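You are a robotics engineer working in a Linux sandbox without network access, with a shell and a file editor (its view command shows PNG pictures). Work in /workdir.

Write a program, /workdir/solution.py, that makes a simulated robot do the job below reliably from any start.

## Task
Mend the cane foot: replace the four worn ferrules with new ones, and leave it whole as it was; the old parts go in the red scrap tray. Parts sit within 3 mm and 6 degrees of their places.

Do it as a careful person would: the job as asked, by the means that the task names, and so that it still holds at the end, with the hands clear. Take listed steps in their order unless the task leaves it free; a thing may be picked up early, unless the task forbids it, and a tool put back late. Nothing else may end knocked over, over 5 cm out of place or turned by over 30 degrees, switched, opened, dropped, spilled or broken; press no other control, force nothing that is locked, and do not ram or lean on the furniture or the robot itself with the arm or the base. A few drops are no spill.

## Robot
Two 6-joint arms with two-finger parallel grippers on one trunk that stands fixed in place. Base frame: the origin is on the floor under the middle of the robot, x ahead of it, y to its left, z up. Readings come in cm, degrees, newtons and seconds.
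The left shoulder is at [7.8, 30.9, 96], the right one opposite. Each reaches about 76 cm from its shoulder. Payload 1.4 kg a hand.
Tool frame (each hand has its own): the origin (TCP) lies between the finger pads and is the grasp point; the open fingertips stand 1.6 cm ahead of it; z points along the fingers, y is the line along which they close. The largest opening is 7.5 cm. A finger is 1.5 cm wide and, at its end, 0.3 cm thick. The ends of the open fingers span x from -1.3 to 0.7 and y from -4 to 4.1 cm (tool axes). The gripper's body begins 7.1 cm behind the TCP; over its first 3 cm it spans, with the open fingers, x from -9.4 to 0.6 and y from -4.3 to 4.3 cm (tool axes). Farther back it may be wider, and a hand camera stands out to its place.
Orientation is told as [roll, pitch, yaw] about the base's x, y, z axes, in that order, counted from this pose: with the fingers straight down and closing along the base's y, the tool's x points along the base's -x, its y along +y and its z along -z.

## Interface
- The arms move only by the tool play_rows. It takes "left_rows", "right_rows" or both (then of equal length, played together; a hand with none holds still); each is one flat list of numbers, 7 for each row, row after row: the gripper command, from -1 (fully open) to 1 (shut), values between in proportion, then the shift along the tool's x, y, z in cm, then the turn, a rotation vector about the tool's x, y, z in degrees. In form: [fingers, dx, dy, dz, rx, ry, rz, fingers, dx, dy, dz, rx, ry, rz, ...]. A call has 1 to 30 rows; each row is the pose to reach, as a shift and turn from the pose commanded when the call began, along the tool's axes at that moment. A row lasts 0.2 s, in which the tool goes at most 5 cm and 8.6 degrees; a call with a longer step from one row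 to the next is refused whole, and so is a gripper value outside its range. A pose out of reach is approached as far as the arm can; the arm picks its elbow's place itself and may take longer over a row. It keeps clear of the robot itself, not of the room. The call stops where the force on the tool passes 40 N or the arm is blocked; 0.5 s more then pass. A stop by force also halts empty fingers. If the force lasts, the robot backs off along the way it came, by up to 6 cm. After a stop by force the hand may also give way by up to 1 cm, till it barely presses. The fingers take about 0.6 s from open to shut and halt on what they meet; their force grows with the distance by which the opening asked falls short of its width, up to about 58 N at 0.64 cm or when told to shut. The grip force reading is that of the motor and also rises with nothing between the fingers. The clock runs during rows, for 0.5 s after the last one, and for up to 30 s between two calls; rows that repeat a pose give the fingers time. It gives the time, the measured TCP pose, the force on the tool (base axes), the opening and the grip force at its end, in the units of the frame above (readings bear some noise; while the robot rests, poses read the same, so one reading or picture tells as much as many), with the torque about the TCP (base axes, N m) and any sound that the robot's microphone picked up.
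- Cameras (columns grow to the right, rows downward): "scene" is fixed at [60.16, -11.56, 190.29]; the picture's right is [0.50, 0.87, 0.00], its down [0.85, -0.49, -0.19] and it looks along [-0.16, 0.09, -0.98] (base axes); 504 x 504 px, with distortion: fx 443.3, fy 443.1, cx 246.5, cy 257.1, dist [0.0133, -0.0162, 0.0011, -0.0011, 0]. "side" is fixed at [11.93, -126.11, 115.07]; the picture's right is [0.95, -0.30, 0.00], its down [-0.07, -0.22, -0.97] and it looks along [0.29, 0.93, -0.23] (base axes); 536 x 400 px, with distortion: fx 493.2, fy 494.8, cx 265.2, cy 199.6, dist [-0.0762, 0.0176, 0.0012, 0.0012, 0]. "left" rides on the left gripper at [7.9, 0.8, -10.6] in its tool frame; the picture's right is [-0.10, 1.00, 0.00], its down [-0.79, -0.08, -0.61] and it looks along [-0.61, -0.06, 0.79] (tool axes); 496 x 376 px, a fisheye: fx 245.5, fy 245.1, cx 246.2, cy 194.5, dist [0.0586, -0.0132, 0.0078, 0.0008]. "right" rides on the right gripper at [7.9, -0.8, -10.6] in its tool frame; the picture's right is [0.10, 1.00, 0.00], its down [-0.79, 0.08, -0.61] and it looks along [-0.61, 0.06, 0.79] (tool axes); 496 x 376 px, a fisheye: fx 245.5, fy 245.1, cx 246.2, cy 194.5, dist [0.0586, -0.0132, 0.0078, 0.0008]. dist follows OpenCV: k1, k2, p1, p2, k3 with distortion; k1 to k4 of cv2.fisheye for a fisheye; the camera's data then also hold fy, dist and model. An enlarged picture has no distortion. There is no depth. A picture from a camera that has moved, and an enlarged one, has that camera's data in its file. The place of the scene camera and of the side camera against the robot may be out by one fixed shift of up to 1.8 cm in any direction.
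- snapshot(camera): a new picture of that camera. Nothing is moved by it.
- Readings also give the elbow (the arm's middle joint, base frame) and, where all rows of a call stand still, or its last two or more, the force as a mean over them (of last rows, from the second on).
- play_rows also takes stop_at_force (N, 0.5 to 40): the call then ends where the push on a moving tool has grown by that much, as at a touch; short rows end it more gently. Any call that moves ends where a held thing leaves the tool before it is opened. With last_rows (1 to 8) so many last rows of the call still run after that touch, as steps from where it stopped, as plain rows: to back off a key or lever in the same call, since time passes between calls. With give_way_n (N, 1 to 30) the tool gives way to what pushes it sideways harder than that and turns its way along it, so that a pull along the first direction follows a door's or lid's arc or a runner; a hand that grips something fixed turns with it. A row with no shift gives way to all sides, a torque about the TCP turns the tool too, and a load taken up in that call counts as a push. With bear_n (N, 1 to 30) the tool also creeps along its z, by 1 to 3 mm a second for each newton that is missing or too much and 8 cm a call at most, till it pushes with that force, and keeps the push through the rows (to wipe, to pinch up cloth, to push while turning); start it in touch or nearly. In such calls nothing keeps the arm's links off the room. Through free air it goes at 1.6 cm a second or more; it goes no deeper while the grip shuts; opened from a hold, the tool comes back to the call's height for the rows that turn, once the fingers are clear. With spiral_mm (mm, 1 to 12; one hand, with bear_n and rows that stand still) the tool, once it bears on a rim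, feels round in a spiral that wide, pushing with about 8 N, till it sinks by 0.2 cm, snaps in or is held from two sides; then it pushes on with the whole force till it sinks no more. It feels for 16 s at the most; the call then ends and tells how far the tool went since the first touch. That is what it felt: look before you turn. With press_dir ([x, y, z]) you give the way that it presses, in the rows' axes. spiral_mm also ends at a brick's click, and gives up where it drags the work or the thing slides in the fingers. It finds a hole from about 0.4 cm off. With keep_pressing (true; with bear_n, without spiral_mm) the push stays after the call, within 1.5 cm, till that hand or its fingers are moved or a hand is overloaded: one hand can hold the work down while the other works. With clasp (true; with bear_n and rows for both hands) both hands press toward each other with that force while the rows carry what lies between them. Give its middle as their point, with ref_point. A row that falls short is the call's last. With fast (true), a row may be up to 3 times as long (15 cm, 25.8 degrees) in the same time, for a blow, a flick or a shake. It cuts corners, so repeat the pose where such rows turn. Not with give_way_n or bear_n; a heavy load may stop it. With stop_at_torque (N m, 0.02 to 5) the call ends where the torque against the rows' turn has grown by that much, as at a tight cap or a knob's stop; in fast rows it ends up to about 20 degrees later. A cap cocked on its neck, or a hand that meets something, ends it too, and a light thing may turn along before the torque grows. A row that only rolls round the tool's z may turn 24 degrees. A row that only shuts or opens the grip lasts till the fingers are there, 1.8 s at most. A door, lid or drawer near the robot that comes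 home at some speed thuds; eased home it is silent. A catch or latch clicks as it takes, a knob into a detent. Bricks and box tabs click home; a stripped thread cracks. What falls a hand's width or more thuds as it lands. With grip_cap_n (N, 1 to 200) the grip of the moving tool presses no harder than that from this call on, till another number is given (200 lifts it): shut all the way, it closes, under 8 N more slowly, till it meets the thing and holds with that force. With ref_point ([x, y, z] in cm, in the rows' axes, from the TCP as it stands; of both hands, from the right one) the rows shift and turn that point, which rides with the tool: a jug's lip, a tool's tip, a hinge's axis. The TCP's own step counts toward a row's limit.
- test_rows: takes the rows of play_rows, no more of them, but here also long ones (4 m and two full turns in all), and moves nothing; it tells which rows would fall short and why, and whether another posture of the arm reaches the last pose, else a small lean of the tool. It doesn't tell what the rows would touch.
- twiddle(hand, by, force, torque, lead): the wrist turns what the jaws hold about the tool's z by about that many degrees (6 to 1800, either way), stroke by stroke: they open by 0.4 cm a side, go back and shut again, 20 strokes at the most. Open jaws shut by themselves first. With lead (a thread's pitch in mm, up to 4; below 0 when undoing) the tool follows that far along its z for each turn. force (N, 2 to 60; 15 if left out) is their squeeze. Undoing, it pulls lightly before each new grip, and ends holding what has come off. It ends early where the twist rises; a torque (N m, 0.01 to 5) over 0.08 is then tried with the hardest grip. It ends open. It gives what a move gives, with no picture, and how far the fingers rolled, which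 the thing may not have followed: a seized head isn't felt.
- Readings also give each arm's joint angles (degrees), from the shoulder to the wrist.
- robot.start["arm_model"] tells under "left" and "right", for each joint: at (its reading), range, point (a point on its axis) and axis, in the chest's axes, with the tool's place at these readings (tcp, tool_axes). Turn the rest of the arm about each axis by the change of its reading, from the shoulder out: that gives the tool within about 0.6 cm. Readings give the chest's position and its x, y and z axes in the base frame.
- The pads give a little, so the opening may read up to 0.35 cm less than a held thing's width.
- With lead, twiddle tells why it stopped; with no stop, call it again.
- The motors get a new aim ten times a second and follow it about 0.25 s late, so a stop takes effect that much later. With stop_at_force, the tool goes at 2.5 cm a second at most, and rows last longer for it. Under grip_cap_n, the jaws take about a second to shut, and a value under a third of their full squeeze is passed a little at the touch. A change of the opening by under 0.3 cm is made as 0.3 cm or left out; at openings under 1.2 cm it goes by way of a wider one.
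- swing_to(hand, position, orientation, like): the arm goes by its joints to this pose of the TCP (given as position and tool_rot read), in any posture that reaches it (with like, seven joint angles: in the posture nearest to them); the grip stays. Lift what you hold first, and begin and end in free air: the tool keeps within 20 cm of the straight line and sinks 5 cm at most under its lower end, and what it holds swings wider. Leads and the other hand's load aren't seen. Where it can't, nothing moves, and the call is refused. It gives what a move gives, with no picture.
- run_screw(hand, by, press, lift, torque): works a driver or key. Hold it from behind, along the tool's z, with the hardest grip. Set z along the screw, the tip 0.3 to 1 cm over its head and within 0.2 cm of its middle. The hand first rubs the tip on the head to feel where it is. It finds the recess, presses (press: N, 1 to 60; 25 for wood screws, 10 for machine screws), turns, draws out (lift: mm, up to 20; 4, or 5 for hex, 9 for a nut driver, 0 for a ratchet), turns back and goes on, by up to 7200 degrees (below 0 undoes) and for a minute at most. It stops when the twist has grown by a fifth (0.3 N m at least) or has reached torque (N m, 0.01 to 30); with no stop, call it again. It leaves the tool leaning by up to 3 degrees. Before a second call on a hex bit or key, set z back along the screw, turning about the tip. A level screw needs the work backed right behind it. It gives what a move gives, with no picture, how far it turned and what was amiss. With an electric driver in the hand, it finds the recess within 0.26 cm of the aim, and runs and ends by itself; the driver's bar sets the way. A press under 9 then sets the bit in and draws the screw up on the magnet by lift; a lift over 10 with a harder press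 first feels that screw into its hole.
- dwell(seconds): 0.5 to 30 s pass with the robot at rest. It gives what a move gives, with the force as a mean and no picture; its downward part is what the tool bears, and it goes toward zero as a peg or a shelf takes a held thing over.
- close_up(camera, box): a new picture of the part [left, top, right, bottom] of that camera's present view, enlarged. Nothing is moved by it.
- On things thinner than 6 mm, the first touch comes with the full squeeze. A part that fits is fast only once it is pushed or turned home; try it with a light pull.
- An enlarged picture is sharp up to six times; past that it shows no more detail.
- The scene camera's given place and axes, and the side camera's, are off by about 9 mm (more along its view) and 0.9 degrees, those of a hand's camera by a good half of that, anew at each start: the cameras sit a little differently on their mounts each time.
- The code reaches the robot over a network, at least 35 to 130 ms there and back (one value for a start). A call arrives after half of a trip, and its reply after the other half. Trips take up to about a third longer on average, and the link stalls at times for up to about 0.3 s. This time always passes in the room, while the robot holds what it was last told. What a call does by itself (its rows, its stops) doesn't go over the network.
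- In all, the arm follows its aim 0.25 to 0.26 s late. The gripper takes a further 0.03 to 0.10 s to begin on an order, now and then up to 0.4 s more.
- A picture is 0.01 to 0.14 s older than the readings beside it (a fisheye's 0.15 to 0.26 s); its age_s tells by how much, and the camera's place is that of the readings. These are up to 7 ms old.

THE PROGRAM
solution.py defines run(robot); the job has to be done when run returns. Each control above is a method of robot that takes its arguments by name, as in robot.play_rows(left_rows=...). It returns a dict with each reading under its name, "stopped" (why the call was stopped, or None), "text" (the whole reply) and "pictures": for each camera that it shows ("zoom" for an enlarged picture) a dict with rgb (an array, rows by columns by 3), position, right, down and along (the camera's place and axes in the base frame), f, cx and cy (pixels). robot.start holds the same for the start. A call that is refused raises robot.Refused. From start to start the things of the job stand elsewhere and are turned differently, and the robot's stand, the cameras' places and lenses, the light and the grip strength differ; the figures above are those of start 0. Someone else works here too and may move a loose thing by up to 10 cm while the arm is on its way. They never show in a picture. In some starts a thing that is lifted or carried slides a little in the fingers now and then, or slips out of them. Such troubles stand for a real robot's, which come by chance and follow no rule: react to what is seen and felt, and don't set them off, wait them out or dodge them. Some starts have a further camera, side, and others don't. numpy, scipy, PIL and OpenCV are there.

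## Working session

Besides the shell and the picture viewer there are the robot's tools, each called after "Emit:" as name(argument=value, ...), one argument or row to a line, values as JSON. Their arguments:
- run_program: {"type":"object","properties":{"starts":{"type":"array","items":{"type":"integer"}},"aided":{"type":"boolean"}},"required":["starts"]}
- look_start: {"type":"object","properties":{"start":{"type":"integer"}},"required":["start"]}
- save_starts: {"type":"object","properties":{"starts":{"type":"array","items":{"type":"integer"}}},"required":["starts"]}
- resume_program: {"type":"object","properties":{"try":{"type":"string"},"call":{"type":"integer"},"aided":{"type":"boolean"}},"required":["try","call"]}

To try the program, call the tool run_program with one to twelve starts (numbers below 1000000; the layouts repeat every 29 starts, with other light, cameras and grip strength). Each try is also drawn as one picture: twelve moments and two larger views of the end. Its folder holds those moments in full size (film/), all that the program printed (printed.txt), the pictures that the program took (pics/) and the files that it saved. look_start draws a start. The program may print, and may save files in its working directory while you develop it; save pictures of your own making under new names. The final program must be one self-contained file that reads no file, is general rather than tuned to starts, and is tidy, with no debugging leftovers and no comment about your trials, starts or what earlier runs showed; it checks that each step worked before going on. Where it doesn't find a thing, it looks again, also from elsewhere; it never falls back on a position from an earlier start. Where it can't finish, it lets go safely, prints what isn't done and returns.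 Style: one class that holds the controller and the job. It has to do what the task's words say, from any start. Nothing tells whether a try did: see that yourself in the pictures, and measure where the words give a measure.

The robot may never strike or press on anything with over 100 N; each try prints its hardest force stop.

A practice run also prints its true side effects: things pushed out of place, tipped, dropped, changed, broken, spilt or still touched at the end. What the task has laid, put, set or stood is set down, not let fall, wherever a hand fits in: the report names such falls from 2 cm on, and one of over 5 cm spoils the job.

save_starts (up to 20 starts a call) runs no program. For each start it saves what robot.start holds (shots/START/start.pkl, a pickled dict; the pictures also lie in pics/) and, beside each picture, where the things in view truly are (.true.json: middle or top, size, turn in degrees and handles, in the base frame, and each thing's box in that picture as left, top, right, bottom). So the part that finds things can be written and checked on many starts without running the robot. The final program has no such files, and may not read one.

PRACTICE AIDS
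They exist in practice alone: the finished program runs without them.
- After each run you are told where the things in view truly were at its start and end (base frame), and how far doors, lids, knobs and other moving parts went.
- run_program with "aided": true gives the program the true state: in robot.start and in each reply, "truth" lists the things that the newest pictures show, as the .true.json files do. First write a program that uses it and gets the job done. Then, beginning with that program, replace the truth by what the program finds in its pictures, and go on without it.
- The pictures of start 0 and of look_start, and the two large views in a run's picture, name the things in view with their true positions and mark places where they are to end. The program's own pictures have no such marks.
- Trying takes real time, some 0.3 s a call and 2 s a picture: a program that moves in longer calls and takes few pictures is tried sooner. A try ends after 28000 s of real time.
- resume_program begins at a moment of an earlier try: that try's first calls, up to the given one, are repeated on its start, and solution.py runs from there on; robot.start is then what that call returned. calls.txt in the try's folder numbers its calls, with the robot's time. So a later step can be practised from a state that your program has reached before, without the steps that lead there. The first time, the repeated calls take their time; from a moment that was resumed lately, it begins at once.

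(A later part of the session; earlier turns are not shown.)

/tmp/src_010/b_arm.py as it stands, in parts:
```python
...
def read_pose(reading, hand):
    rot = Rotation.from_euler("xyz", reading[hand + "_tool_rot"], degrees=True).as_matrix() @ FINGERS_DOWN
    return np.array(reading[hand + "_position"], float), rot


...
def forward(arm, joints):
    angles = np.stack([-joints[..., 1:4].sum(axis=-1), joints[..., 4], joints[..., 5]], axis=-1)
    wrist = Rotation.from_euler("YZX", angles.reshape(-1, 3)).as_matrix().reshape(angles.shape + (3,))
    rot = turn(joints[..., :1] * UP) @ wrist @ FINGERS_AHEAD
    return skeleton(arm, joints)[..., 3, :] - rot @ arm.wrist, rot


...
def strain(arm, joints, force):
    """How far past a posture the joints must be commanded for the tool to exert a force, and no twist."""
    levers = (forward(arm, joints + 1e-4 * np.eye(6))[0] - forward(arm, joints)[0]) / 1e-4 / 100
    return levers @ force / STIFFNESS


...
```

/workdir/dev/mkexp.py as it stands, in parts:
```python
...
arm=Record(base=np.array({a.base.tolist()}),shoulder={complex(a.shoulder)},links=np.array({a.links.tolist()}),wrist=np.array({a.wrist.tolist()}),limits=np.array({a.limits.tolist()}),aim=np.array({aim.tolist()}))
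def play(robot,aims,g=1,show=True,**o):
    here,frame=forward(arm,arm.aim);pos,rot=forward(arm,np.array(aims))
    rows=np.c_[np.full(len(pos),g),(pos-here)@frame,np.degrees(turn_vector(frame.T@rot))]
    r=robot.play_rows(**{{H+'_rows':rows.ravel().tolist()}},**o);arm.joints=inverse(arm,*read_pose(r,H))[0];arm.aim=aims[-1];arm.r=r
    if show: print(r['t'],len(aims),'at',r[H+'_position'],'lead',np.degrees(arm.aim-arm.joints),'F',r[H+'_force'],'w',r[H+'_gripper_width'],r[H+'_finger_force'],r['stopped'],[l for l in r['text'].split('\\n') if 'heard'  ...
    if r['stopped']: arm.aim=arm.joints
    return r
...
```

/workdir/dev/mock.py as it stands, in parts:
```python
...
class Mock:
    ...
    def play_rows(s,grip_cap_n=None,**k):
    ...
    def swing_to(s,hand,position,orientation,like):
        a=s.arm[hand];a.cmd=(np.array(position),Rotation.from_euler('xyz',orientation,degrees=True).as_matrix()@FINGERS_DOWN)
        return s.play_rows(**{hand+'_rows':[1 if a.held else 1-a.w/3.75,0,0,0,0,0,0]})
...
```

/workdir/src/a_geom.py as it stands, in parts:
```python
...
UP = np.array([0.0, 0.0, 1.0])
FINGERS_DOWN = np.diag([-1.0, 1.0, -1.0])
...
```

```bash
cd /workdir && cat dev/dbg.py dev/build.py dev/tr.sh dev/mkjob.py dev/mkexp.py /tmp/y1.py /tmp/x3.py /tmp/p3.py; ls; ls -d */ | head -40
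```

```text
# ---- development logging (not part of the final program)
import time as _time, pickle as _pickle, traceback as _tb
np.set_printoptions(suppress=True, linewidth=200, precision=2)
_LOG = []
_fit = fit_outline
_JOB = []
def _t():
    return _JOB[0].reading.get("t", 0) if _JOB else 0
def fit_outline(view, outline, pos, rots, spread, lean, shade, **k):
    r = _fit(view, outline, pos, rots, spread, lean, shade, **k)
    kind = "ferrule" if outline is FERRULE_OUTLINE else "rod" if outline is ROD_OUTLINE else "fingers"
    if kind == "ferrule" and len(rots) > 1: return r
    _LOG.append(("fit", getattr(view, "number", -1), kind, dict(pos=pos, rots=np.array(rots), spread=spread, lean=lean, shade=shade, frame=k.get("frame")), vars(r).copy()))
    print(f"      fit#{getattr(view, 'number', -1)} {kind} {r.score:.2f} at {r.pos} d {r.pos - pos} axis {r.axis}")
    return r
_fl = fit_loose
def fit_loose(view, pos, spread, shade):
    r = _fl(view, pos, spread, shade)
    _LOG.append(("fit", view.number, "ferrule", dict(pos=pos, spread=spread, shade=shade), vars(r).copy()))
    print(f"      loose#{view.number} {r.score:.2f} at {r.pos} d {r.pos - pos} axis {r.axis}"); return r
_ft, _wn, _tm = find_tray, looks_worn, tray_has_moved
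def find_tray(view, table, area):
    r = _ft(view, table, area); _LOG.append(("tray", getattr(view, "number", -1), table, vars(r).copy()))
    print(f"      tray#{getattr(view, 'number', -1)}", r); return r
def tray_has_moved(view, tray):
    r = _tm(view, tray); print("      tray moved", r); return r
class Logged(CaneMender):
    def __init__(self, robot):
        self.calls = 0
        super().__init__(robot)
        _JOB[:] = [self]
    def look(self, camera, point=None, radius=None):
        v = super().look(camera, point, radius)
        self.calls += 1
        v.number = self.calls
        d = {k: x for k, x in vars(v).items() if k not in ("slopes", "rgb", "hidden")}
        d["hidden"] = cv2.imencode(".png", v.hidden.astype(np.uint8))[1]
        _LOG.append(("view", self.calls, d, {a.name: a.joints for a in self.arms}, self.reading.get("truth")))
        return v
    def send(self, arm, aims, *more, **how):
        if _t() > 620: raise TimeoutError("development cap")
        stopped = super().send(arm, aims, *more, **how); ok = not stopped
        self.calls += -(-len(aims) // 30)
        r = self.reading
        _LOG.append(("play", self.calls, arm.name, aims, arm.joints, {k: x for k, x in r.items() if k not in ("pictures", "text")}))
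        heard = [l for l in self.told.split("\n") if "sound" in l or "heard" in l or "click" in l or "thud" in l]
        if not ok or heard: print("      STOP" if not ok else "      HEARD", self.calls, stopped, heard)
        return stopped
    def stay(self, arm):
        super().stay(arm); self.calls += 1
    def follow(self, arm, stretches, pace=1.0, touch=False):
        ok = super().follow(arm, stretches, pace, touch)
        p, R = forward(arm, np.array(stretches[-1][-1])); q, S = self.pose(arm)
        print(f"    {self.calls} t{_t():.0f} {arm.name[0]} at {q} t {np.degrees(np.arcsin(-S[2, 0])):.0f} az {np.degrees(np.arctan2(-S[0, 1], S[1, 1])):.0f} miss {q - p} F {self.reading[arm.name + '_force']} w {self.width(arm)}" + (" touch" if touch else ""))
        return ok
def _wrap(name):
    def method(self, *a, **k):
        t0 = _time.process_time()
        print(f"{name} #{self.calls} t{_t():.0f}", *[x.pos for x in a if hasattr(x, "pos")])
        r = getattr(CaneMender, name)(self, *a, **k)
        if name == "survey": print("   loose", [(f.pos.round(1).tolist(), "worn" if f.worn else "new") for f in self.loose], "tray", self.tray and self.tray.pos, "board", self.board.pos)
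        if name == "register": print("   shift", self.scene_shift, "cane", self.cane.pos, "tray", self.tray)
        if name == "plan_pick": print("   ->", r[0].name, "hold", r[1].pos, r[1].axis, f"cpu {_time.process_time() - t0:.1f}")
        return r
    setattr(Logged, name, method)
for _n in "find_cane register survey pull_off scrap fetch plan_pick lay_down put_on press_home recover".split(): _wrap(_n)
def _log_tail():
    print(("." * 99 + "\n") * 0, end="")
def run(robot):
    t0 = _time.time()
    try:
        Logged(robot).run()
    except Exception:
        print(_tb.format_exc())
    finally:
        if type(robot).__name__ != "Mock": _pickle.dump(_LOG, open("log.pkl", "wb"))
        _log_tail()
        print(f"END calls {_JOB[0].calls} t {_t():.0f} cpu {_time.process_time():.0f} wall {_time.time() - t0:.0f}")
import re,sys
parts=[open(f'/workdir/src/{n}.py').read() for n in('a_geom','b_arm','c_scene','d_plan','e_job')]
s=parts[0]+''.join(re.sub(r'^from \w+ import \*\n','',p) for p in parts[1:])
for extra in sys.argv[1:]: s+='\n\n'+open(f'/workdir/dev/{extra}.py').read()
open('/workdir/solution.py','w').write(s)
#!/bin/bash
# short story of runs
for r in "$@"; do f=runs/$r/trace.txt; [ -f $f ] || f=runs/$r/printed.txt
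echo "== $r"; grep -E "^(pull_off|scrap|fetch|lay_down|put_on|press_home|survey|Trouble|Done|Not done|END)|STOP|HEARD.*(thud|crack)" $f | sed -E 's/^(pull_off|scrap|fetch|lay_down|put_on|press_home|survey) #([0-9]+) t([0-9]+).*/\1#\2/; s/; the commanded pose.*one//; s/^ +//; s/stopped in row [0-9]+ //' | tr '\n' ' ' | sed 's/pull_off/pull/g; s/press_home/press/g; s/lay_down/lay/g'; echo; done
"""python dev/mkjob.py RUN call body.py -> solution.py for resume_program, with a CaneMender whose arms are restored (job(robot))"""
import sys,re,base64,zlib;sys.path.insert(0,'/workdir/dev')
from lg import *
run,call,body=sys.argv[1:4];call=int(call)
n=int(run.split('start')[1]);d=pickle.load(open(f'/workdir/shots/{n}/start.pkl','rb'))
class R: start=d
job=CaneMender(R);V,F,P=load(run)
for a in job.arms:
    ps=[p for p in P if p[1]<=call and p[2]==a.name]
    if ps:
        a.aim,a.joints=ps[-1][3][-1],ps[-1][4];a.way=np.sign(ps[-1][3][-1]-ps[-1][3][-3]);a.sag=a.aim-a.joints-a.friction*a.way
    a.lens.rgb=a.lens.rgb*0;a.lens.slopes={}
state=dict(arms=job.arms,chest=job.chest)
src=''.join(re.sub(r'^from \w_\w+ import \*\n','',open(f'/workdir/src/{m}.py').read()) for m in('a_geom','b_arm','c_scene','d_plan','e_job'))
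src+=f'''
import pickle,zlib,base64
np.set_printoptions(suppress=True,linewidth=200,precision=2,sign=' ')
def job(robot,cls=CaneMender):
    j=cls.__new__(cls);vars(j).update(pickle.loads(zlib.decompress(base64.b64decode({base64.b64encode(zlib.compress(pickle.dumps(state)))!r}))))
    j.robot,j.reading,j.told=robot,robot.start,""
    return j
'''+open(body).read()
open('/workdir/solution.py','w').write(src)
"""python dev/mkexp.py RUN call hand body.py -> solution.py for resume_program"""
import sys,re;sys.path.insert(0,'/workdir/dev')
from lg import *
run,call,hand,body=sys.argv[1:5];call=int(call)
n=int(run.split('start')[1]);d=pickle.load(open(f'/workdir/shots/{n}/start.pkl','rb'));a=arm_geometry(d,hand)
V,F,P=load(run);aim=[p for p in P if p[1]<=call and p[2]==hand][-1][3][-1]
src=''.join(re.sub(r'^from \w_\w+ import \*\n','',open(f'/workdir/src/{m}.py').read()) for m in('a_geom','b_arm','c_scene','d_plan'))
src+=f'''
np.set_printoptions(suppress=True,linewidth=200,precision=1)
H={hand!r}
arm=Record(base=np.array({a.base.tolist()}),shoulder={complex(a.shoulder)},links=np.array({a.links.tolist()}),wrist=np.array({a.wrist.tolist()}),limits=np.array({a.limits.tolist()}),aim=np.array({aim.tolist()}))
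def play(robot,aims,g=1,show=True,**o):
    here,frame=forward(arm,arm.aim);pos,rot=forward(arm,np.array(aims))
    rows=np.c_[np.full(len(pos),g),(pos-here)@frame,np.degrees(turn_vector(frame.T@rot))]
    r=robot.play_rows(**{{H+'_rows':rows.ravel().tolist()}},**o);arm.joints=inverse(arm,*read_pose(r,H))[0];arm.aim=aims[-1];arm.r=r
    if show: print(r['t'],len(aims),'at',r[H+'_position'],'lead',np.degrees(arm.aim-arm.joints),'F',r[H+'_force'],'w',r[H+'_gripper_width'],r[H+'_finger_force'],r['stopped'],[l for l in r['text'].split('\\n') if 'heard' in l])
    if r['stopped']: arm.aim=arm.joints
    return r
'''+open(body).read()
open('/workdir/solution.py','w').write(src)
HP,HA=[0.41,0.09,1.85],[-0.73,-0.02,-0.68]
def run(robot):
    j=job(robot);arm=j.fitter=j.arms[1];arm.opening=0
    arm.hold=Record(pos=np.array(HP),axis=np.array(HA),width=3.2)
    rod=Record(pos=np.array([42.77,-20.98,86.35]),axis=unit(np.array([-.02,-.045,1])));ax=rod.axis
    rot=j.pose(arm)[1];fw=unit(rot[:,2]*[1,1,0]);B=np.array([fw,np.cross(UP,fw),UP]);top=np.array([42.5,-21.5,85.2])
    last={}
    orig=robot.close_up
    def true():
        r=robot.close_up(camera='right',box=[150,100,350,300]) if 'truth' not in j.reading else j.reading
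        ts=[t for t in r['truth'] if t['name']=='new ferrule' and np.linalg.norm(np.array(t['centre'])-top)<8]
        return (f"{B@(np.array(ts[0]['centre'])-top)} t{ts[0]['tilt']}" if ts else '?')+f" w{j.width(arm)}"
    def press(joints,forces,pace):
        j.follow(arm,[[joints+strain(arm,joints,np.array(f)@B)] for f in forces],pace,touch=True)
    trials=[(s,o) for o in [(.2,0),(.1,.25),(.3,-.15),(-.2,-.15),(.35,0),(.1,-.3)] for s in 'FEA']
    for s,o in trials:
        off=np.r_[o,0]@B
        j.move(arm,j.pose(arm)[0]+(4.5 if j.pose(arm)[0][2]<89.5 else 3)*UP,touch=True)
        j.grip(arm,0,3)
        for k in range(5):
            try: view,held=j.sight_held(rod.pos,.4 if k==0 else .25)
            except RuntimeError as e: print(e,true()); return
            r=fit_rod(view,rod.pos,.4 if k==0 else .25)
            if r.score>.5: rod.pos=r.pos
            aim=Record(pos=rod.pos+off,axis=ax)
            (gap,aside),askew=mouth_offset(held,aim),angle_between(held.axis,ax)
            if .2<gap<1.1 and aside<.1+.03*k and askew<rad(5): break
            rot=turn_between(rot@arm.hold.axis,ax)@rot
            j.sink_to(arm,aim.pos+2.6*ax-rot@arm.hold.pos,rot)
        p,R=j.pose(arm);t0=true()
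        q=inverse(arm,p-(gap+.3)*UP,R)[0]
        j.follow(arm,[[q]],.2,touch=True);t1=true()
        if s=='E': W=[(-.5,0,.4),(.2,0,.7),(-.6,0,1.0),(.1,0,1.3),(-.2,0,1.5)]
        if s=='F': W=[(-.15-.35*np.cos(k*np.pi/2),.35*np.sin(k*np.pi/2),.2+.15*k) for k in range(9)]+[(-.1,0,1.5)]
        if s=='A': W=[(0,0,.6),(-.5,0,.8)]
        j.follow(arm,[[inverse(arm,p-(gap+.3+d)*UP+np.r_[x,y,0]@B,R)[0]] for x,y,d in W],.4,touch=True)
        t2=true()
        print(s,o,'k',k,'tool %.0f'%np.degrees(np.arcsin(-R[2,0])),'along %.2f'%place_held(arm.hold)[0],'|',t0,'|',t1,'|',t2,'F',j.reading['right_force'],'t',j.reading['t'])
def run(robot):
    r=play(robot,[arm.aim])
    q=arm.joints;q0=q
    def sync():
        p,R=forward(arm,q0)
        e=Rotation.from_matrix(R@FINGERS_DOWN.T).as_euler('xyz',degrees=True)
        r=robot.swing_to(hand=H,position=p.tolist(),orientation=e.tolist());arm.aim=q0
        print('sync',r['t'],r[H+'_position'],r[H+'_tool_rot'],r[H+'_force'],r['stopped'],r[H+'_gripper_width'])
    def ramp(F,n,hold=1,**o):
        goal=q0+strain(arm,q,F*UP);return play(robot,list(np.linspace(arm.aim,goal,n+1)[1:])+[goal]*hold,**o)
    def lead(l,n,hold=4):
        goal=q0+rad(l);print('err',np.linalg.norm(forward(arm,goal)[0]-forward(arm,q)[0]));return play(robot,list(np.linspace(arm.aim,goal,n+1)[1:])+[goal]*hold)
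    def tail(r): print('   >>',[l for l in r['text'].split('\n') if not l.startswith(('left','right','chest','t:'))], r.get(H+'_mean force'))
    print('A: joint leads small, error large')
    r=lead([0,-9.3,-9.3,-9.3,0,0],5)
    if not r['stopped']: ramp(0,8)
    sync()
    print('B: wrist lead only')
    r=lead([0,-4,-4,-15,0,0],5)
    if not r['stopped']: ramp(0,8)
    sync()
    print('C: shoulder lead 12, error 14')
    r=lead([0,-12,-4,0,0,0],5)
    if not r['stopped']: ramp(0,8)
    sync()
    print('D: quick push 48')
    ramp(-16,4)
    r=ramp(-48,7,2);tail(r)
    sync()
    print('E: quick pull 42')
    ramp(16,4)
    r=ramp(42,6,1);tail(r)
    r=robot.dwell(seconds=0.5);print(r['t'],r[H+'_position'],r[H+'_force'])
    r=robot.dwell(seconds=0.5);print(r['t'],r[H+'_position'],r[H+'_force'])
import sys; sys.path.insert(0,'/workdir/dev')
from lg import *
np.set_printoptions(suppress=True, linewidth=220, precision=1,sign=' ')
run=sys.argv[1];a,b=map(int,sys.argv[2:4])
s=int(run.split('start')[1])%29
start=pickle.load(open(f'/workdir/shots/{s}/start.pkl','rb'))
V,F,P=load(run);q=None
for e in P:
    if a<=e[1]<=b:
        h=e[2];arm=arm_geometry(start,h);r=e[5]
        if r[h+'_gripper_width']>3.5: continue
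        p,R=read_pose(r,h)
        ts=[t['centre'] for t in r['truth'] if 'ferrule' in t['name'] and np.linalg.norm(np.array(t['centre'])-p)<4]
        if len(e[3])==2: q=e[4];print('--- joints',np.degrees(q),'tilt',np.degrees(np.arcsin(-R[2,0])).round(), 'strain/40N',np.degrees(strain(arm,q,40*UP)))
        L=np.degrees(e[3]-q);k=np.argmax(np.abs(L).max(1))
        print(e[1],len(e[3]),'peak',k+1,L[k],'rows',np.abs(L).max(1),(r['stopped'] or '')[:52],ts,r[h+'_finger_force'])
dev
pics
runs
shots
solution.py
src
start0
dev/
pics/
runs/
shots/
src/
start0/
```

```bash
cd /workdir && cat dev/mock.py; cat dev/lg.py dev/sum.py
```

```text
import sys,pickle,time,importlib.util,os,io,contextlib
os.environ['OMP_NUM_THREADS']=os.environ['OPENBLAS_NUM_THREADS']='1'
sys.path.insert(0,'/workdir/src');sys.path.insert(0,'/workdir/dev')
from e_job import *
from sum import truth
cv2.setNumThreads(1)
ANG=np.linspace(0,2*np.pi,32,endpoint=False)
def ringpts(rings): return np.concatenate([r*heading(ANG)+s*UP for r,s in rings])
def boxpts(c,h,R=np.eye(3)): return np.asarray(c)+np.c_[tuple(grid(*[[-x,x] for x in h]))]@R.T
class Mock:
    mock=1
    class Refused(Exception): pass
    def __init__(s,n,seed=0,trouble=0):
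        s.rng=g=np.random.default_rng(n*100+seed);s.trouble=trouble
        d=pickle.load(open(f'/workdir/shots/{n%29}/start.pkl','rb'));T=truth(n%29);s.d=d;s.t=0;s.notes=[]
        W=[t for t in T if t['name']=='worn ferrule'];s.legs=np.array([t['centre'] for t in W],float);s.cane=s.legs.mean(0)*[1,1,0]+74*UP;s.cyaw=rad(W[0]['yaw']+90)
        s.f=[Record(pos=p.copy(),axis=UP.copy(),worn=True,leg=k,fast=True,by=None) for k,p in enumerate(s.legs)]
        for t in T:
            if t['name']=='new ferrule': s.f.append(Record(pos=np.array(t['centre'],float),axis=ferrule_axis(g.uniform(0,6.3),rad(t['tilt'])),worn=False,leg=None,fast=False,by=None))
        t=[t for t in T if t['name']=='red scrap tray'][0];s.tray=np.r_[t['top'][:2],74.];s.tyaw=rad(t['yaw']+90)
        B=[t for t in T if t['name']=='peg board'];s.board=np.r_[B[0]['centre'][:2] if B else (60.5,33),74.];s.byaw=rad(B[0]['yaw']) if B else 0.
        s.arm={}
        for h in HANDS:
            a=arm_geometry(d,h);a.q=inverse(a,*read_pose(d,h))[0];a.cmd=read_pose(d,h);a.w=7.49;a.held=None;a.F=np.zeros(3)
            a.fr=FRICTION*g.uniform(.7,1.4,6);a.sag=rad(.25)*g.normal(size=6);a.off=rad([.3,.5,.5,1,1,1.5])*g.normal(size=6)
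            v=view_of(d['pictures'][h]);p,R=a.cmd;a.mount=((v.pos-p)@R,R.T@v.rot);a.tm=(a.mount[0]+.3*g.normal(size=3),turn(rad(.4)*g.normal(size=3))@a.mount[1]);s.arm[h]=a
        v=view_of(d['pictures']['scene']);s.sc=(v.pos+g.normal(size=3)*1.1,turn(rad(.5)*g.normal(size=3))@v.rot)
        s.start={**d,'pictures':{c:s.pic(c) for c in('scene','left','right')}};s.mingap=(9,)
    def true(s,a,q=None): return forward(a,(a.q if q is None else q)+a.off)
    def pic(s,c,box=None):
        P=dict(s.d['pictures'][c]);v=view_of(P)
        if c=='scene': v.pos,v.rot=s.sc
        else:
            a=s.arm[c];p,R=forward(a,a.q);G=R@a.mount[1];P.update(position=p+R@a.mount[0],right=G[:,0],down=G[:,1],along=G[:,2])
            p,R=s.true(a);v.pos,v.rot=p+R@a.tm[0],R@a.tm[1]
        H,W=v.rgb.shape[:2]
        if box is not None:
            z=Record(**vars(v));z.pos=np.zeros(3);z.rot=np.eye(3);xy=on_level(z,np.array([box[:2],box[2:]],float),1.)[:,:2]
            f=W/np.abs(xy[1]-xy[0]).max();cc=W/2-f*xy.mean(0);v.f=np.array([f,f]);v.c=cc;v.model=None;H=W
            P.update(f=f,cx=cc[0],cy=cc[1]);[P.pop(k,0) for k in('fy','dist','model')]
        S=2;im=np.zeros((H*S,W*S,3),np.uint8);im[:]=(85,52,28)
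        def hull(pts,col):
            pts=np.asarray(pts,float);l=(pts-v.pos)@v.rot;pts=pts[l[:,2]>.25*np.linalg.norm(l,axis=1)]
            if len(pts)>2: cv2.fillConvexPoly(im,cv2.convexHull((((project(v,pts)+.5)*S-.5)*8).clip(-2e5,2e5).astype(np.int32)),col,cv2.LINE_8,3)
        R=turn(s.cyaw*UP);o=s.cane+R@[-10.5,23,0] if abs(s.cyaw)<.1 else s.cane+R@[-10.5,23,0]
        if abs(s.cyaw)<.1: o[1]=-18 if s.cane[1]<-40 else -1
        for x in np.arange(2.5,60,5):
            for y in np.arange(-57.5,60,5): hull(boxpts(o+R@[x,y,0],[2.55,2.55,0],R),(215,155,92))
        c0=o+R@[41,10,0];hull(boxpts(c0,[8,20,0],R),(230,215,195))
        for x in(-5,-2,1,4):
            for y in range(-17,18,3): hull(c0+R@[x,y,0]+ringpts([(.5,0)]),(50,45,40))
        Rb=turn(s.byaw*UP);hull(boxpts(s.board,[6.5,6.5,0],Rb),(140,95,50));hull(boxpts(s.board+1.2*UP,[6.25,6.25,0],Rb),(190,130,72))
        Rt=turn(s.tyaw*UP);hull(boxpts(s.tray+1.75*UP,[10,7.5,1.75],Rt),(205,72,52))
        items=[(s.board+Rb@p+2*UP,s.board+Rb@p+ringpts([(.65,1.2),(.65,2.6)]),(140,95,50)) for p in PEG_PLACES]
        hull(boxpts(s.cane+1.9*UP,[3.7,5.2,1.9],R),(70,62,58))
        for L in s.legs:
            e=np.r_[L[:2],79.6];F=frame_along(unit(e-s.cane-4.6*UP));hull(np.vstack([q+ringpts([(.8,0)])@F.T for q in(e,s.cane+4.6*UP)]),(110,62,28))
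        for k,L in enumerate(s.legs):
            far=L+unit(L-v.pos)*.5
            items+=[(far,L+ringpts([(.8,-4.8),(.8,.8)]),(95,52,24)),(L+unit(L-v.pos)*.49,L+ringpts([(.72,.8)]),(175,110,55))]
        for f in s.f:
            F=frame_along(f.axis);col=(150,135,120) if f.worn else (45,42,42)
            items+=[(f.pos,f.pos+ringpts(r)@F.T,col) for r in FERRULE]
            if f.worn and (v.pos-f.pos)@f.axis>2: items+=[(f.pos,f.pos+ringpts([(r,2)])@F.T,c_) for r,c_ in((1.45,(185,168,150)),(.95,(135,120,105)),(.42,(235,220,200)))]
        for h,a in s.arm.items():
            p,R=s.true(a);fg=np.vstack([FINGER_EDGE,[[.7,0,-3.8]]])+[0,a.w/2,0]
            if h==c: items+=[(p+(.6*R[:,2] if a.held else -3*R[:,2])-R[:,0],p+(fg*[1,k,1])@R.T,(30,26,24)) for k in(1,-1)]+[(v.pos,p+boxpts([-4.4,0,-7],[5,5.5,3])@R.T,(30,26,24))]
            elif c=='scene':
                cs,rs=arm_balls(a,a.q+a.off,a.w);items+=[(x,x+ringpts([(r*.8,0)]),(70,68,66)) for x,r in zip(cs,rs)]
        for _,pts,col in sorted(items,key=lambda i:-np.linalg.norm(i[0]-v.pos)): hull(pts,col)
        im=cv2.GaussianBlur(cv2.resize(im,(W,H),interpolation=cv2.INTER_AREA),(0,0),.6)
        P['rgb']=np.clip(im+s.rng.normal(size=im.shape)*2,0,255).astype(np.uint8)
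        if os.environ.get('PICS'): s.npic=getattr(s,'npic',0)+1;cv2.imwrite(f'/tmp/mock_{s.npic:03d}.png',P['rgb'][...,::-1])
        return P
    def snapshot(s,camera): return {'pictures':{camera:s.pic(camera)}}
    def close_up(s,camera,box): return {'pictures':{'zoom':s.pic(camera,box)}}
    def drop(s,f,scatter=0):
        f.by=None
        if f.leg is not None:
            f.pos=np.r_[s.legs[f.leg][:2],84.4 if f.fast else min(f.pos[2],84.9)];f.axis=UP.copy();return
        z=f.pos[2]-resting_height(f.axis)-74
        if z>2 or z<-.8: s.notes.append(f'fall {z:.1f}')
        f.pos=f.pos+np.r_[s.rng.normal(size=2)*scatter,0]
        if abs(f.axis[2])<.8 or scatter: f.axis=ferrule_axis(np.arctan2(f.axis[1],f.axis[0])+s.rng.normal()*(.05+scatter),rad(82))
        else: f.axis=UP*np.sign(f.axis[2])
        if scatter:
            f.pos[0]=max(f.pos[0],41) if abs(s.cyaw)<.1 else f.pos[0]
            while np.linalg.norm((f.pos-s.cane)[:2])<14: f.pos[:2]+=unit((f.pos-s.cane)[:2]+[2,0])
        f.pos[2]=74+resting_height(f.axis)
    def play_rows(s,grip_cap_n=None,**k):
        (h,rows),=k.items();h=h[:-5];a=s.arm[h];rows=np.array(rows).reshape(-1,7);p0,R0=a.cmd;stopped=None;assert len(rows)<=30
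        st=np.diff(np.vstack([np.zeros(7),rows]),axis=0);Rr=turn(rad(np.vstack([np.zeros(3),rows[:,4:]])))
        if np.linalg.norm(st[:,1:4],axis=1).max()>5 or np.degrees(np.linalg.norm(turn_vector(Rr[1:]@Rr[:-1].transpose(0,2,1)),axis=1)).max()>8.6: raise s.Refused('row too long')
        for r in rows:
            s.t+=.2;a.cmd=(p0+R0@r[1:4],R0@turn(rad(r[4:])));qc,m=inverse(a,*a.cmd)
            if m<-rad(2.5): s.notes.append(f'limit {np.degrees(m):.0f}')
            free=getattr(a,'free',a.q);want=qc-a.sag;new=np.clip(free,want-a.fr,want+a.fr);new=new+(np.abs(new-free)>1e-4)*rad(.1)*s.rng.normal(size=6);a.free=new;a.q=new;a.F=np.zeros(3)
            p,R=s.true(a);f=a.held
            if f:
                pos,ax=p+R@f.rel[0],R@f.rel[1];fix=np.zeros(3)
                if f.leg is None:
                    for i,L in enumerate(s.legs):
                        m_=pos-2*ax;e=np.linalg.norm((m_-L)[:2])
                        if e<1.8 and m_[2]<85.2:
                            if e<.2 and f.pos[2]-2>84.9-.6 and not f.worn: f.leg=i
                            elif not f.worn: fix[2]=85.2-m_[2];s.notes.append(f'rim {e:.2f}')
                if f.leg is not None:
                    L=s.legs[f.leg];dz=pos[2]-84.4
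                    fz=dz/(100*(forward(a,a.q+.01*strain(a,a.q,UP))[0]-forward(a,a.q)[0])[2])
                    if f.fast and fz>15: f.fast=False
                    if fz<-22 and not f.fast: f.fast=True;s.heard='heard: snap'
                    z=84.4 if f.fast else max(pos[2],84.9)
                    if z>87.2: f.leg=None
                    else: fix=np.r_[L[:2],z]-pos
                if fix.any(): a.q=inverse(a,p+fix,R)[0]-a.off;a.F=fix*10
                f.pos,f.axis=pos+fix,ax
                if s.trouble and f.leg is None and s.rng.random()<.006: s.notes.append('SLIP');s.drop(f,3);a.held=None;a.w=0.;stopped='the thing left the tool';break
            w=(1-r[0])*3.75
            if a.held:
                if w>a.w+.3: s.drop(a.held);a.held=None;a.w=w
            else:
                if w<a.w:
                    for f in s.f:
                        l=(f.pos-p)@R;ax=f.axis@R;end=abs(ax[1])>.7;wd=3.85 if end else 3.09
                        along=np.clip(-(l-PINCH)@ax,-1.6,1.6);c=l+(0 if end else along*ax)-PINCH
                        if w<wd and abs(c[1])<1.5 and np.hypot(c[0],c[2])<1.3:
                            s.notes.append(f'g{c.round(1).tolist()}s{along:.1f}') if np.abs(c).max()>.7 else 0
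                            ax=np.array([0,np.sign(ax[1]),0.]) if end else unit(ax*[1,0,1]);f.rel=(l*[1,0,1],ax);f.by=h;a.held=f;w=wd;break
                a.w=w
            if s.trouble and not getattr(s,'moved',0):
                for f in s.f:
                    if not f.worn and f.leg is None and not f.by and np.linalg.norm(f.pos-p)<14 and s.rng.random()<.2: s.moved=1;s.drop(f,4);s.notes.append('MOVED');break
            blocks=[block(s.cane+2*UP,[4,5.5,2],turn(s.cyaw*UP))]+[bar(L-4*UP,L+(1 if any(f.leg==i for f in s.f) else 0)*UP,1.5 if any(f.leg==i for f in s.f) else .8) for i,L in enumerate(s.legs)]
            cs,rs=arm_balls(a,a.q+a.off,a.w);rs=rs-.06*np.maximum(np.linalg.norm(cs-p,axis=1)-2,0).clip(0,15)
            far=np.linalg.norm(cs-p,axis=1)>4.5
            gp=min([((distance_to(b,cs)-rs)[far].min(),'cane') for b in blocks]+[((cs[:,2]-rs).min()-74,'table')])
            s.mingap=min(s.mingap,(round(float(gp[0]),2),gp[1],round(s.t)))
        return s.out(stopped)
    def swing_to(s,hand,position,orientation,like):
        a=s.arm[hand];a.cmd=(np.array(position),Rotation.from_euler('xyz',orientation,degrees=True).as_matrix()@FINGERS_DOWN)
        return s.play_rows(**{hand+'_rows':[1 if a.held else 1-a.w/3.75,0,0,0,0,0,0]})
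    def out(s,stopped):
        s.t+=.6;out={'stopped':stopped,'t':s.t,'text':s.__dict__.pop('heard','')}
        for h,a in s.arm.items():
            p,R=forward(a,a.q);out.update({h+'_position':p.round(2).tolist(),h+'_tool_rot':Rotation.from_matrix(R@FINGERS_DOWN).as_euler('xyz',degrees=True).round(1).tolist(),h+'_gripper_width':round(a.w,2),h+'_joint angles':[0]*7,h+'_force':a.F.round(1).tolist()})
        return out
if __name__=='__main__':
    trouble=int(os.environ.get('TROUBLE',0));seed=int(os.environ.get('SEED',0))
    for n in map(int,sys.argv[1:]):
        sp=importlib.util.spec_from_file_location('sol','/workdir/solution.py');m=importlib.util.module_from_spec(sp);sp.loader.exec_module(m)
        r=Mock(n,seed,trouble);t0=time.time();buf=io.StringIO()
        with contextlib.redirect_stdout(buf): m.run(r)
        txt=buf.getvalue();open(f'/tmp/mock_{n}.txt','w').write(txt)
        Rt=turn(r.tyaw*UP)
        print(n,'fitted',sum(f.fast and not f.worn for f in r.f),'scrap',sum(f.worn and (np.abs((f.pos-r.tray)@Rt)[:2]<TRAY_HALF-1.5).all() for f in r.f),'t %.0f'%r.t,'wall %.0f'%(time.time()-t0),'relays',txt.count('lay_down'),'gap',r.mingap,r.notes[:9],[l[9:] for l in txt.split('\n') if l.startswith('Trouble')][:4],txt.strip().split('\n')[-2] if 'Traceback' not in txt else txt[-600:],flush=True)
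import sys,pickle,glob
sys.path.insert(0,'/workdir/src');sys.path.insert(0,'/workdir/dev')
from e_job import *
import e_job
from vis import draw,sheet,label
def load(run):
    L=pickle.load(open(f'/workdir/runs/{run}/log.pkl','rb'))
    V={};files=sorted((f for f in glob.glob(f'/workdir/runs/{run}/pics/*.png') if '/000_' not in f),key=lambda f:int(f.split('/')[-1].split('_')[0]))
    for e in L:
        if e[0]=='view':
            d=dict(e[2]);d['rgb']=cv2.imread(files[len(V)])[...,::-1].copy();d['hidden']=cv2.imdecode(d['hidden'],0).astype(np.float32);d['slopes']={}
            V[e[1]]=Record(**d,joints=e[3],truth=e[4])
    F=[Record(n=e[1],kind=e[2],args=e[3],**e[4]) for e in L if e[0]=='fit']
    P=[e for e in L if e[0]=='play']
    return V,F,P
def outline_of(f): return FERRULE_OUTLINE if f.kind=='ferrule' else ROD_OUTLINE
def show(V,F,ns,size=320,gamma=.7,plain=False):
    ims=[]
    for n in ns:
        v=V[n];fs=[f for f in F if f.n==n]
        im=draw(v,[] if plain else [(outline_of(f),f.pos,f.rot,(0,255,0) if f.kind=='ferrule' else (0,255,255)) for f in fs],size/v.rgb.shape[1],gamma)
        ims.append(label(im,f'{n} '+' '.join(f'{f.score:.2f}' for f in fs)))
    return ims
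if __name__=='__main__':
    ims=[];size=int(sys.argv[2])
    for a in sys.argv[3:]:
        if '_' in a: V,F,P=load(a)
        else: ims+=show(V,F,[abs(int(a))],size,plain=a[0]=='-')
    sheet(ims,int(sys.argv[1]))
import json,pickle,glob,numpy as np,sys
def truth(s):
    th={}
    for f in glob.glob(f'/workdir/shots/{s}/pics/*.true.json'):
        for t in json.load(open(f))['things']:
            th[(t['name'],tuple(t.get('centre',t.get('top'))))]=t
    return [th[k] for k in sorted(th)]
if __name__=='__main__':
  for s in range(int(sys.argv[1]),int(sys.argv[2])):
    d=pickle.load(open(f'shots/{s}/start.pkl','rb'))
    T=truth(s)
    w=[t for t in T if t['name']=='worn ferrule']
    print(s,'side' in d['pictures'],'cane',np.mean([t['centre'] for t in w],0).round(1),len(w),w[0]['yaw'],'tray',[(t['top'],t['yaw']) for t in T if t['name']=='red scrap tray'],'peg',[t['centre'][:2] for t in T if t['name']=='peg board'])
    print('     ',[(*t['centre'],t['tilt']) for t in T if t['name']=='new ferrule'], [t['name'] for t in T if t['name'] not in('new ferrule','worn ferrule','red scrap tray','scrap tray','peg board')])
```

```bash
cd /workdir && ls runs | tail -30; dev/tr.sh 014_start21; python /tmp/p3.py 014_start21 1 120 | cut -c1-260 | head -70
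```

```text
005_start0
006_start0
007_start0
007_start2
008_start0
008_start1
008_start12
008_start16
008_start4
008_start9
009_start16
010_start0
010_start1
010_start12
010_start16
010_start4
010_start9
011_start4
012_start4
013_start4
014_start0
014_start1
014_start12
014_start16
014_start18
014_start21
014_start4
014_start9
015_start1
016_start1
== 014_start21
pull#8 scrap#15 pull#20 scrap#27 pull#32 scrap#38 pull#43 STOP 50 (right hand): the arm was blocked [] STOP 52 (right hand): the arm was blocked [] STOP 54 (right hand): the arm was blocked [] Trouble: a worn ferrule doesn't come off survey#57 pull#64 STOP 71 (right hand): the arm was blocked [] STOP 73 (right hand): the arm was blocked [] STOP 75 (right hand): the arm was blocked [] Trouble: a worn ferrule doesn't come off survey#78 pull#85 STOP 93 (right hand): the arm was blocked [] STOP 95 (right hand): the arm was blocked [] Trouble: a worn ferrule doesn't come off survey#98 pull#105 STOP 112 (right hand): the arm was blocked [] STOP 114 (right hand): the arm was blocked ['heard: pop'] scrap#115 survey#120 fetch#128 Trouble: a ferrule is not where it was seen survey#131 fetch#139 lay#145 fetch#149 put_on#157 press#176 fetch#184 lay#191 fetch#195 put_on#202 press#223 fetch#231 lay#238 fetch#242 put_on#250 press#266 fetch#274 lay#281 fetch#285 put_on#291 press#303 survey#311 Done: four new ferrules are fitted, and the worn ones are in the scrap tray. END calls 315 t 542 cpu 99 wall 1311 
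--- joints [  15.    74.  -100.6  -51.3    0.1    0.2] tilt 12.0 strain/40N [ 0.   8.8  6.7  1.8  0.1  0. ]
13 2 peak 1 [-0.3 -0.8  0.6  0.9  0.8 -0.4] rows [ 0.9  0.9]  [[37.5, -21.5, 84.4]] 52.6
14 9 peak 4 [-0.5  6.9  5.8  2.1  0.4 -0.3] rows [ 1.8  3.7  5.9  6.9  6.9  5.3  3.4  2.4  2.4]  [[39.6, -21.0, 87.3]] 52.6
15 4 peak 3 [  0.3   5.2  10.  -14.6   0.2  -0.3] rows [  4.2  10.5  14.6  14.6]  [[37.4, -21.6, 90.3]] 52.7
16 10 peak 7 [-16.5 -13.8  21.8  -9.6   2.9 -16.5] rows [ 19.2  21.6  18.5  17.8  19.6  21.1  21.8  18.6  17.2  17.2]  [[44.4, -31.2, 82.3]] 53.1
18 6 peak 5 [-15.7 -23.5  12.6   7.6   3.  -16.1] rows [ 17.7  19.3  21.2  22.7  23.5  23.5]  [[44.3, -31.2, 76.5]] 53.4
--- joints [ 39.1  58.9 -78.6 -58.   -0.2   1.8] tilt 12.0 strain/40N [  0.   10.9   7.    1.9   0.2   0. ]
25 2 peak 1 [-0.1 -1.1 -0.7  0.2  0.9  0.5] rows [ 1.1  1.1]  [[37.5, -4.5, 84.4]] 52.7
26 9 peak 4 [-0.1  8.7  5.5  2.4  0.5  0.7] rows [ 1.2  4.6  7.3  8.7  8.7  6.8  4.5  3.4  3.4]  [[39.4, -2.9, 88.4]] 53.2
27 3 peak 2 [  0.1   2.1   9.8 -13.   -0.1   0.3] rows [  8.1  13.   13. ]  [[37.4, -4.5, 90.2]] 53.2
28 17 peak 11 [-39.2  -2.8  26.4 -28.2   5.5 -31.5] rows [ 15.3  18.5  19.1  20.4  21.7  22.9  24.2  28.1  33.2  37.2  39.2  39.2  39.2  39.2  39.2  39.2  39.2]  [[51.1, -30.7, 82.5]] 52.6
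30 6 peak 1 [-39.2 -15.7  16.5  -5.1   5.4 -31.5] rows [ 39.2  39.   38.8  38.7  38.6  38.6]  [[51.0, -30.6, 76.5]] 53.0
--- joints [ 10.8  50.4 -64.8 -63.8   1.6  -3.3] tilt 12.0 strain/40N [  0.   12.    7.2   1.3   0.5   0.2]
36 2 peak 1 [-0.1 -1.1 -0.4  0.4  1.4  0.5] rows [ 1.4  1.4]  [[49.5, -21.5, 84.4]] 53.0
37 10 peak 5 [-0.4  9.8  5.2  1.7  1.2  0.7] rows [ 1.3  3.7  6.5  8.7  9.8  9.8  7.6  5.   3.7  3.7]  [[51.7, -21.0, 89.2]] 53.2
38 3 peak 2 [ -0.1   1.1  10.4 -12.9   0.1   0.6] rows [  8.3  12.9  12.9]  [[49.2, -21.5, 90.2]] 52.6
39 12 peak 3 [ -0.2   4.6  15.  -18.7   0.6   0.6] rows [ 13.7  16.6  18.7  16.3  13.5  10.3  13.5  16.7  18.4  18.4  18.4  18.4]  [[49.0, -35.3, 82.4]] 53.0
41 6 peak 1 [-17.7  -3.   -4.4   4.2   2.8 -18.3] rows [ 18.3  18.3  18.2  18.2  18.2  18.2]  [[49.0, -35.3, 76.5]] 53.5
--- joints [ 30.1  44.4 -55.5 -57.9   0.9   0.6] tilt 21.0 strain/40N [  0.   13.8   8.4  10.3   0.6   0.2]
48 2 peak 1 [-0.1  1.8  0.6 -0.3  0.8 -0.2] rows [ 1.8  1.8]  [[49.5, -4.5, 84.4]] 52.9
50 11 peak 5 [-0.3 11.3  6.4  8.2  1.   0.5] rows [  3.5   6.    8.5  10.4  11.3  11.3   9.8   7.6   5.8   4.9   4.9]  [[49.5, -4.5, 84.4]] 52.6
52 13 peak 6 [-0.1 13.7  7.9 10.   1.1  0.8] rows [  2.4   5.2   8.   10.6  12.7  13.7  13.7  12.2  10.    7.7   5.8   4.9   4.9]  [[49.5, -4.5, 84.4]] 53.5
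54 15 peak 7 [-0.1 16.1  9.4 11.8  1.2  0.8] rows [  2.5   5.3   7.9  10.6  13.1  15.1  16.1  16.1  14.7  12.4  10.1   7.7   5.8   4.9   4.9]  [[49.5, -4.5, 84.4]] 53.4
--- joints [ 30.1  44.4 -55.7 -57.7   0.8   0.6] tilt 21.0 strain/40N [  0.   13.8   8.4  10.3   0.6   0.2]
55 2 peak 1 [-0.1 -0.4  0.8 -0.8 -0.2 -0.3] rows [ 0.8  0.8]  [[49.5, -4.5, 84.4]] 52.9
--- joints [ 30.   44.  -55.4 -58.7   1.    0.6] tilt 20.0 strain/40N [  0.   13.7   8.2   9.3   0.7   0.2]
69 2 peak 1 [-0.2  1.6  0.6 -0.6  0.7  0.6] rows [ 1.6  1.6]  [[49.5, -4.5, 84.4]] 52.8
71 11 peak 5 [-0.4 10.9  5.7  7.4  0.9  0.7] rows [  3.2   5.7   8.1  10.   10.9  10.9   9.6   7.6   6.    5.2   5.2]  [[49.5, -4.5, 84.4]] 53.5
73 13 peak 6 [-0.3 13.3  7.1  9.   1.   0.7] rows [  2.4   5.1   7.7  10.3  12.3  13.3  13.3  12.    9.9   7.8   6.    5.2   5.2]  [[49.5, -4.5, 84.4]] 53.7
75 14 peak 7 [-0.2 15.7  8.6 10.7  1.1  0.8] rows [  2.4   5.1   7.7  10.3  12.8  14.7  15.7  15.7  14.   11.3   8.5   6.3   5.2   5.2]  [[49.5, -4.5, 84.4]] 53.1
--- joints [ 30.   44.1 -55.7 -58.3   1.    0.6] tilt 20.0 strain/40N [  0.   13.7   8.2   9.4   0.7   0.2]
76 2 peak 1 [-0.2  0.9  0.2 -1.   0.1  0. ] rows [ 1.  1.]  [[49.5, -4.5, 84.4]] 53.1
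--- joints [ 30.2  44.8 -56.5 -56.8   0.6   0.6] tilt 21.0 strain/40N [  0.   13.8   8.4  10.8   0.4   0.1]
90 2 peak 1 [-0.1 -0.1 -0.2  0.5  0.4  0.6] rows [ 0.6  0.6]  [[49.5, -4.5, 84.4]] 53.3
91 12 peak 6 [-0.3 10.3  6.4  8.7  0.4  0.6] rows [  1.7   3.6   5.7   7.8   9.5  10.3  10.3   9.    7.    5.3   4.5   4.5]  [[49.5, -4.5, 84.4]] 52.6
93 12 peak 5 [-0.1 12.7  7.9 10.5  0.4  0.4] rows [  6.    8.1  10.2  11.9  12.7  12.7  11.4   9.3   7.1   5.4   4.5   4.5]  [[49.5, -4.5, 84.4]] 52.8
95 15 peak 7 [-0.1 15.2  9.4 12.4  0.5  0.6] rows [  1.9   4.6   7.2   9.7  12.2  14.2  15.2  15.2  13.8  11.6   9.4   7.2   5.4   4.5   4.5]  [[49.5, -4.5, 84.4]] 53.1
--- joints [ 30.2  44.9 -56.8 -56.6   0.6   0.6] tilt 21.0 strain/40N [  0.   13.8   8.4  10.8   0.4   0.1]
96 2 peak 1 [-0.1 -1.1  0.8 -0.9 -0.2  0.5] rows [ 1.1  1.1]  [[49.5, -4.5, 84.4]] 53.1
--- joints [ 30.3  44.4 -55.3 -57.2   0.4   0.5] tilt 22.0 strain/40N [  0.   13.9   8.5  11.2   0.3   0.1]
109 2 peak 1 [-0.  -0.8 -0.5  0.7  0.5  0.7] rows [ 0.8  0.8]  [[49.5, -4.5, 84.4]] 52.8
110 12 peak 6 [-0.1 10.3  6.8  8.6  0.3  0.6] rows [  1.8   3.5   5.4   7.7   9.4  10.3  10.3   9.    7.    5.4   4.5   4.5]  [[49.5, -4.5, 84.4]] 52.8
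112 12 peak 5 [-0.1 12.8  8.3 10.5  0.4  0.1] rows [  6.    8.2  10.3  11.9  12.8  12.8  11.4   9.3   7.2   5.4   4.5   4.5]  [[49.5, -4.5, 84.4]] 53.2
114 15 peak 7 [-0.2 15.2  9.8 12.5  0.4  0.4] rows [  1.8   4.5   7.2   9.7  12.2  14.2  15.2  15.2  13.8  11.7   9.5   7.3   5.5   4.5   4.5]  [[54.3, -1.6, 96.8]] 52.9
115 6 peak 5 [ -0.   -4.6  35.7 -32.4  -0.3  -0.4] rows [  8.1  14.3  22.6  30.9  35.7  35.7]  [[49.5, -4.4, 96.9]] 52.7
116 14 peak 13 [-33.1  23.2 -49.9  33.7  28.1 -41. ] rows [ 29.   22.2  16.4  21.4  27.6  34.5  40.   42.8  43.2  45.2  47.3  49.1  49.9  49.9]  [[47.1, -26.4, 82.4]] 53.0
118 6 peak 5 [-33.1  13.8 -53.6  46.7  28.5 -41.2] rows [ 50.7  51.9  52.8  53.3  53.6  53.6]  [[47.0, -26.3, 76.6]] 52.9
```

```bash
cd /workdir && cat > /tmp/x4.py <<'EOF'
def run(robot):
    r=play(robot,[arm.aim])
    q=arm.joints;q0=q
    def sync():
        p,R=forward(arm,q0)
        e=Rotation.from_matrix(R@FINGERS_DOWN.T).as_euler('xyz',degrees=True)
        r=robot.swing_to(hand=H,position=p.tolist(),orientation=e.tolist());arm.aim=q0
        print('sync',r['t'],r[H+'_position'],r[H+'_tool_rot'],r[H+'_force'],r['stopped'],r[H+'_gripper_width'])
    def ramp(F,n,hold=1,**o):
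        goal=q0+strain(arm,q,F*UP);r=play(robot,list(np.linspace(arm.aim,goal,n+1)[1:])+[goal]*hold,**o)
        print('    F',F,'moved',np.degrees(arm.joints-q),'tq',r[H+'_wrist_torque'],[l for l in r['text'].split('\n') if not l.startswith(('left','right','chest','t:'))][:3])
        return r
    for F in (10,16,20,24,27,30,33):
        r=ramp(F,3,5)
        if r['stopped'] or r[H+'_position'][2]>88: break
    sync()
    for F in (-10,-16,-20,-24,-27,-30,-33):
        r=ramp(F,3,5)
        if r['stopped']: break
    sync()
    for k in range(3):
        r=robot.play_rows(right_rows=[1,0,0,0,0,0,0]*20,bear_n=30,press_dir=(read_pose(r,H)[1].T@UP).tolist(),keep_pressing=True)
        print(r['t'],r[H+'_position'],r[H+'_tool_rot'],r[H+'_force'],r['stopped'],[l for l in r['text'].split('\n') if not l.startswith(('left','right','chest','t:'))][:3])
        if r[H+'_position'][2]>88: break
EOF
python dev/mkexp.py 014_start21 48 right /tmp/x4.py; sed -n 44,56p runs/014_start21/calls.txt | cut -c1-200
```

```text
44 67.1 s play_rows
45 67.2 s close_up
46 69.1 s play_rows
47 70.2 s play_rows
48 71.4 s play_rows
49 73.2 s play_rows
50 74.0 s swing_to
51 75.7 s play_rows
52 76.5 s swing_to
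53 78.3 s play_rows
54 79.0 s swing_to
55 79.9 s play_rows
56 81.1 s play_rows
```

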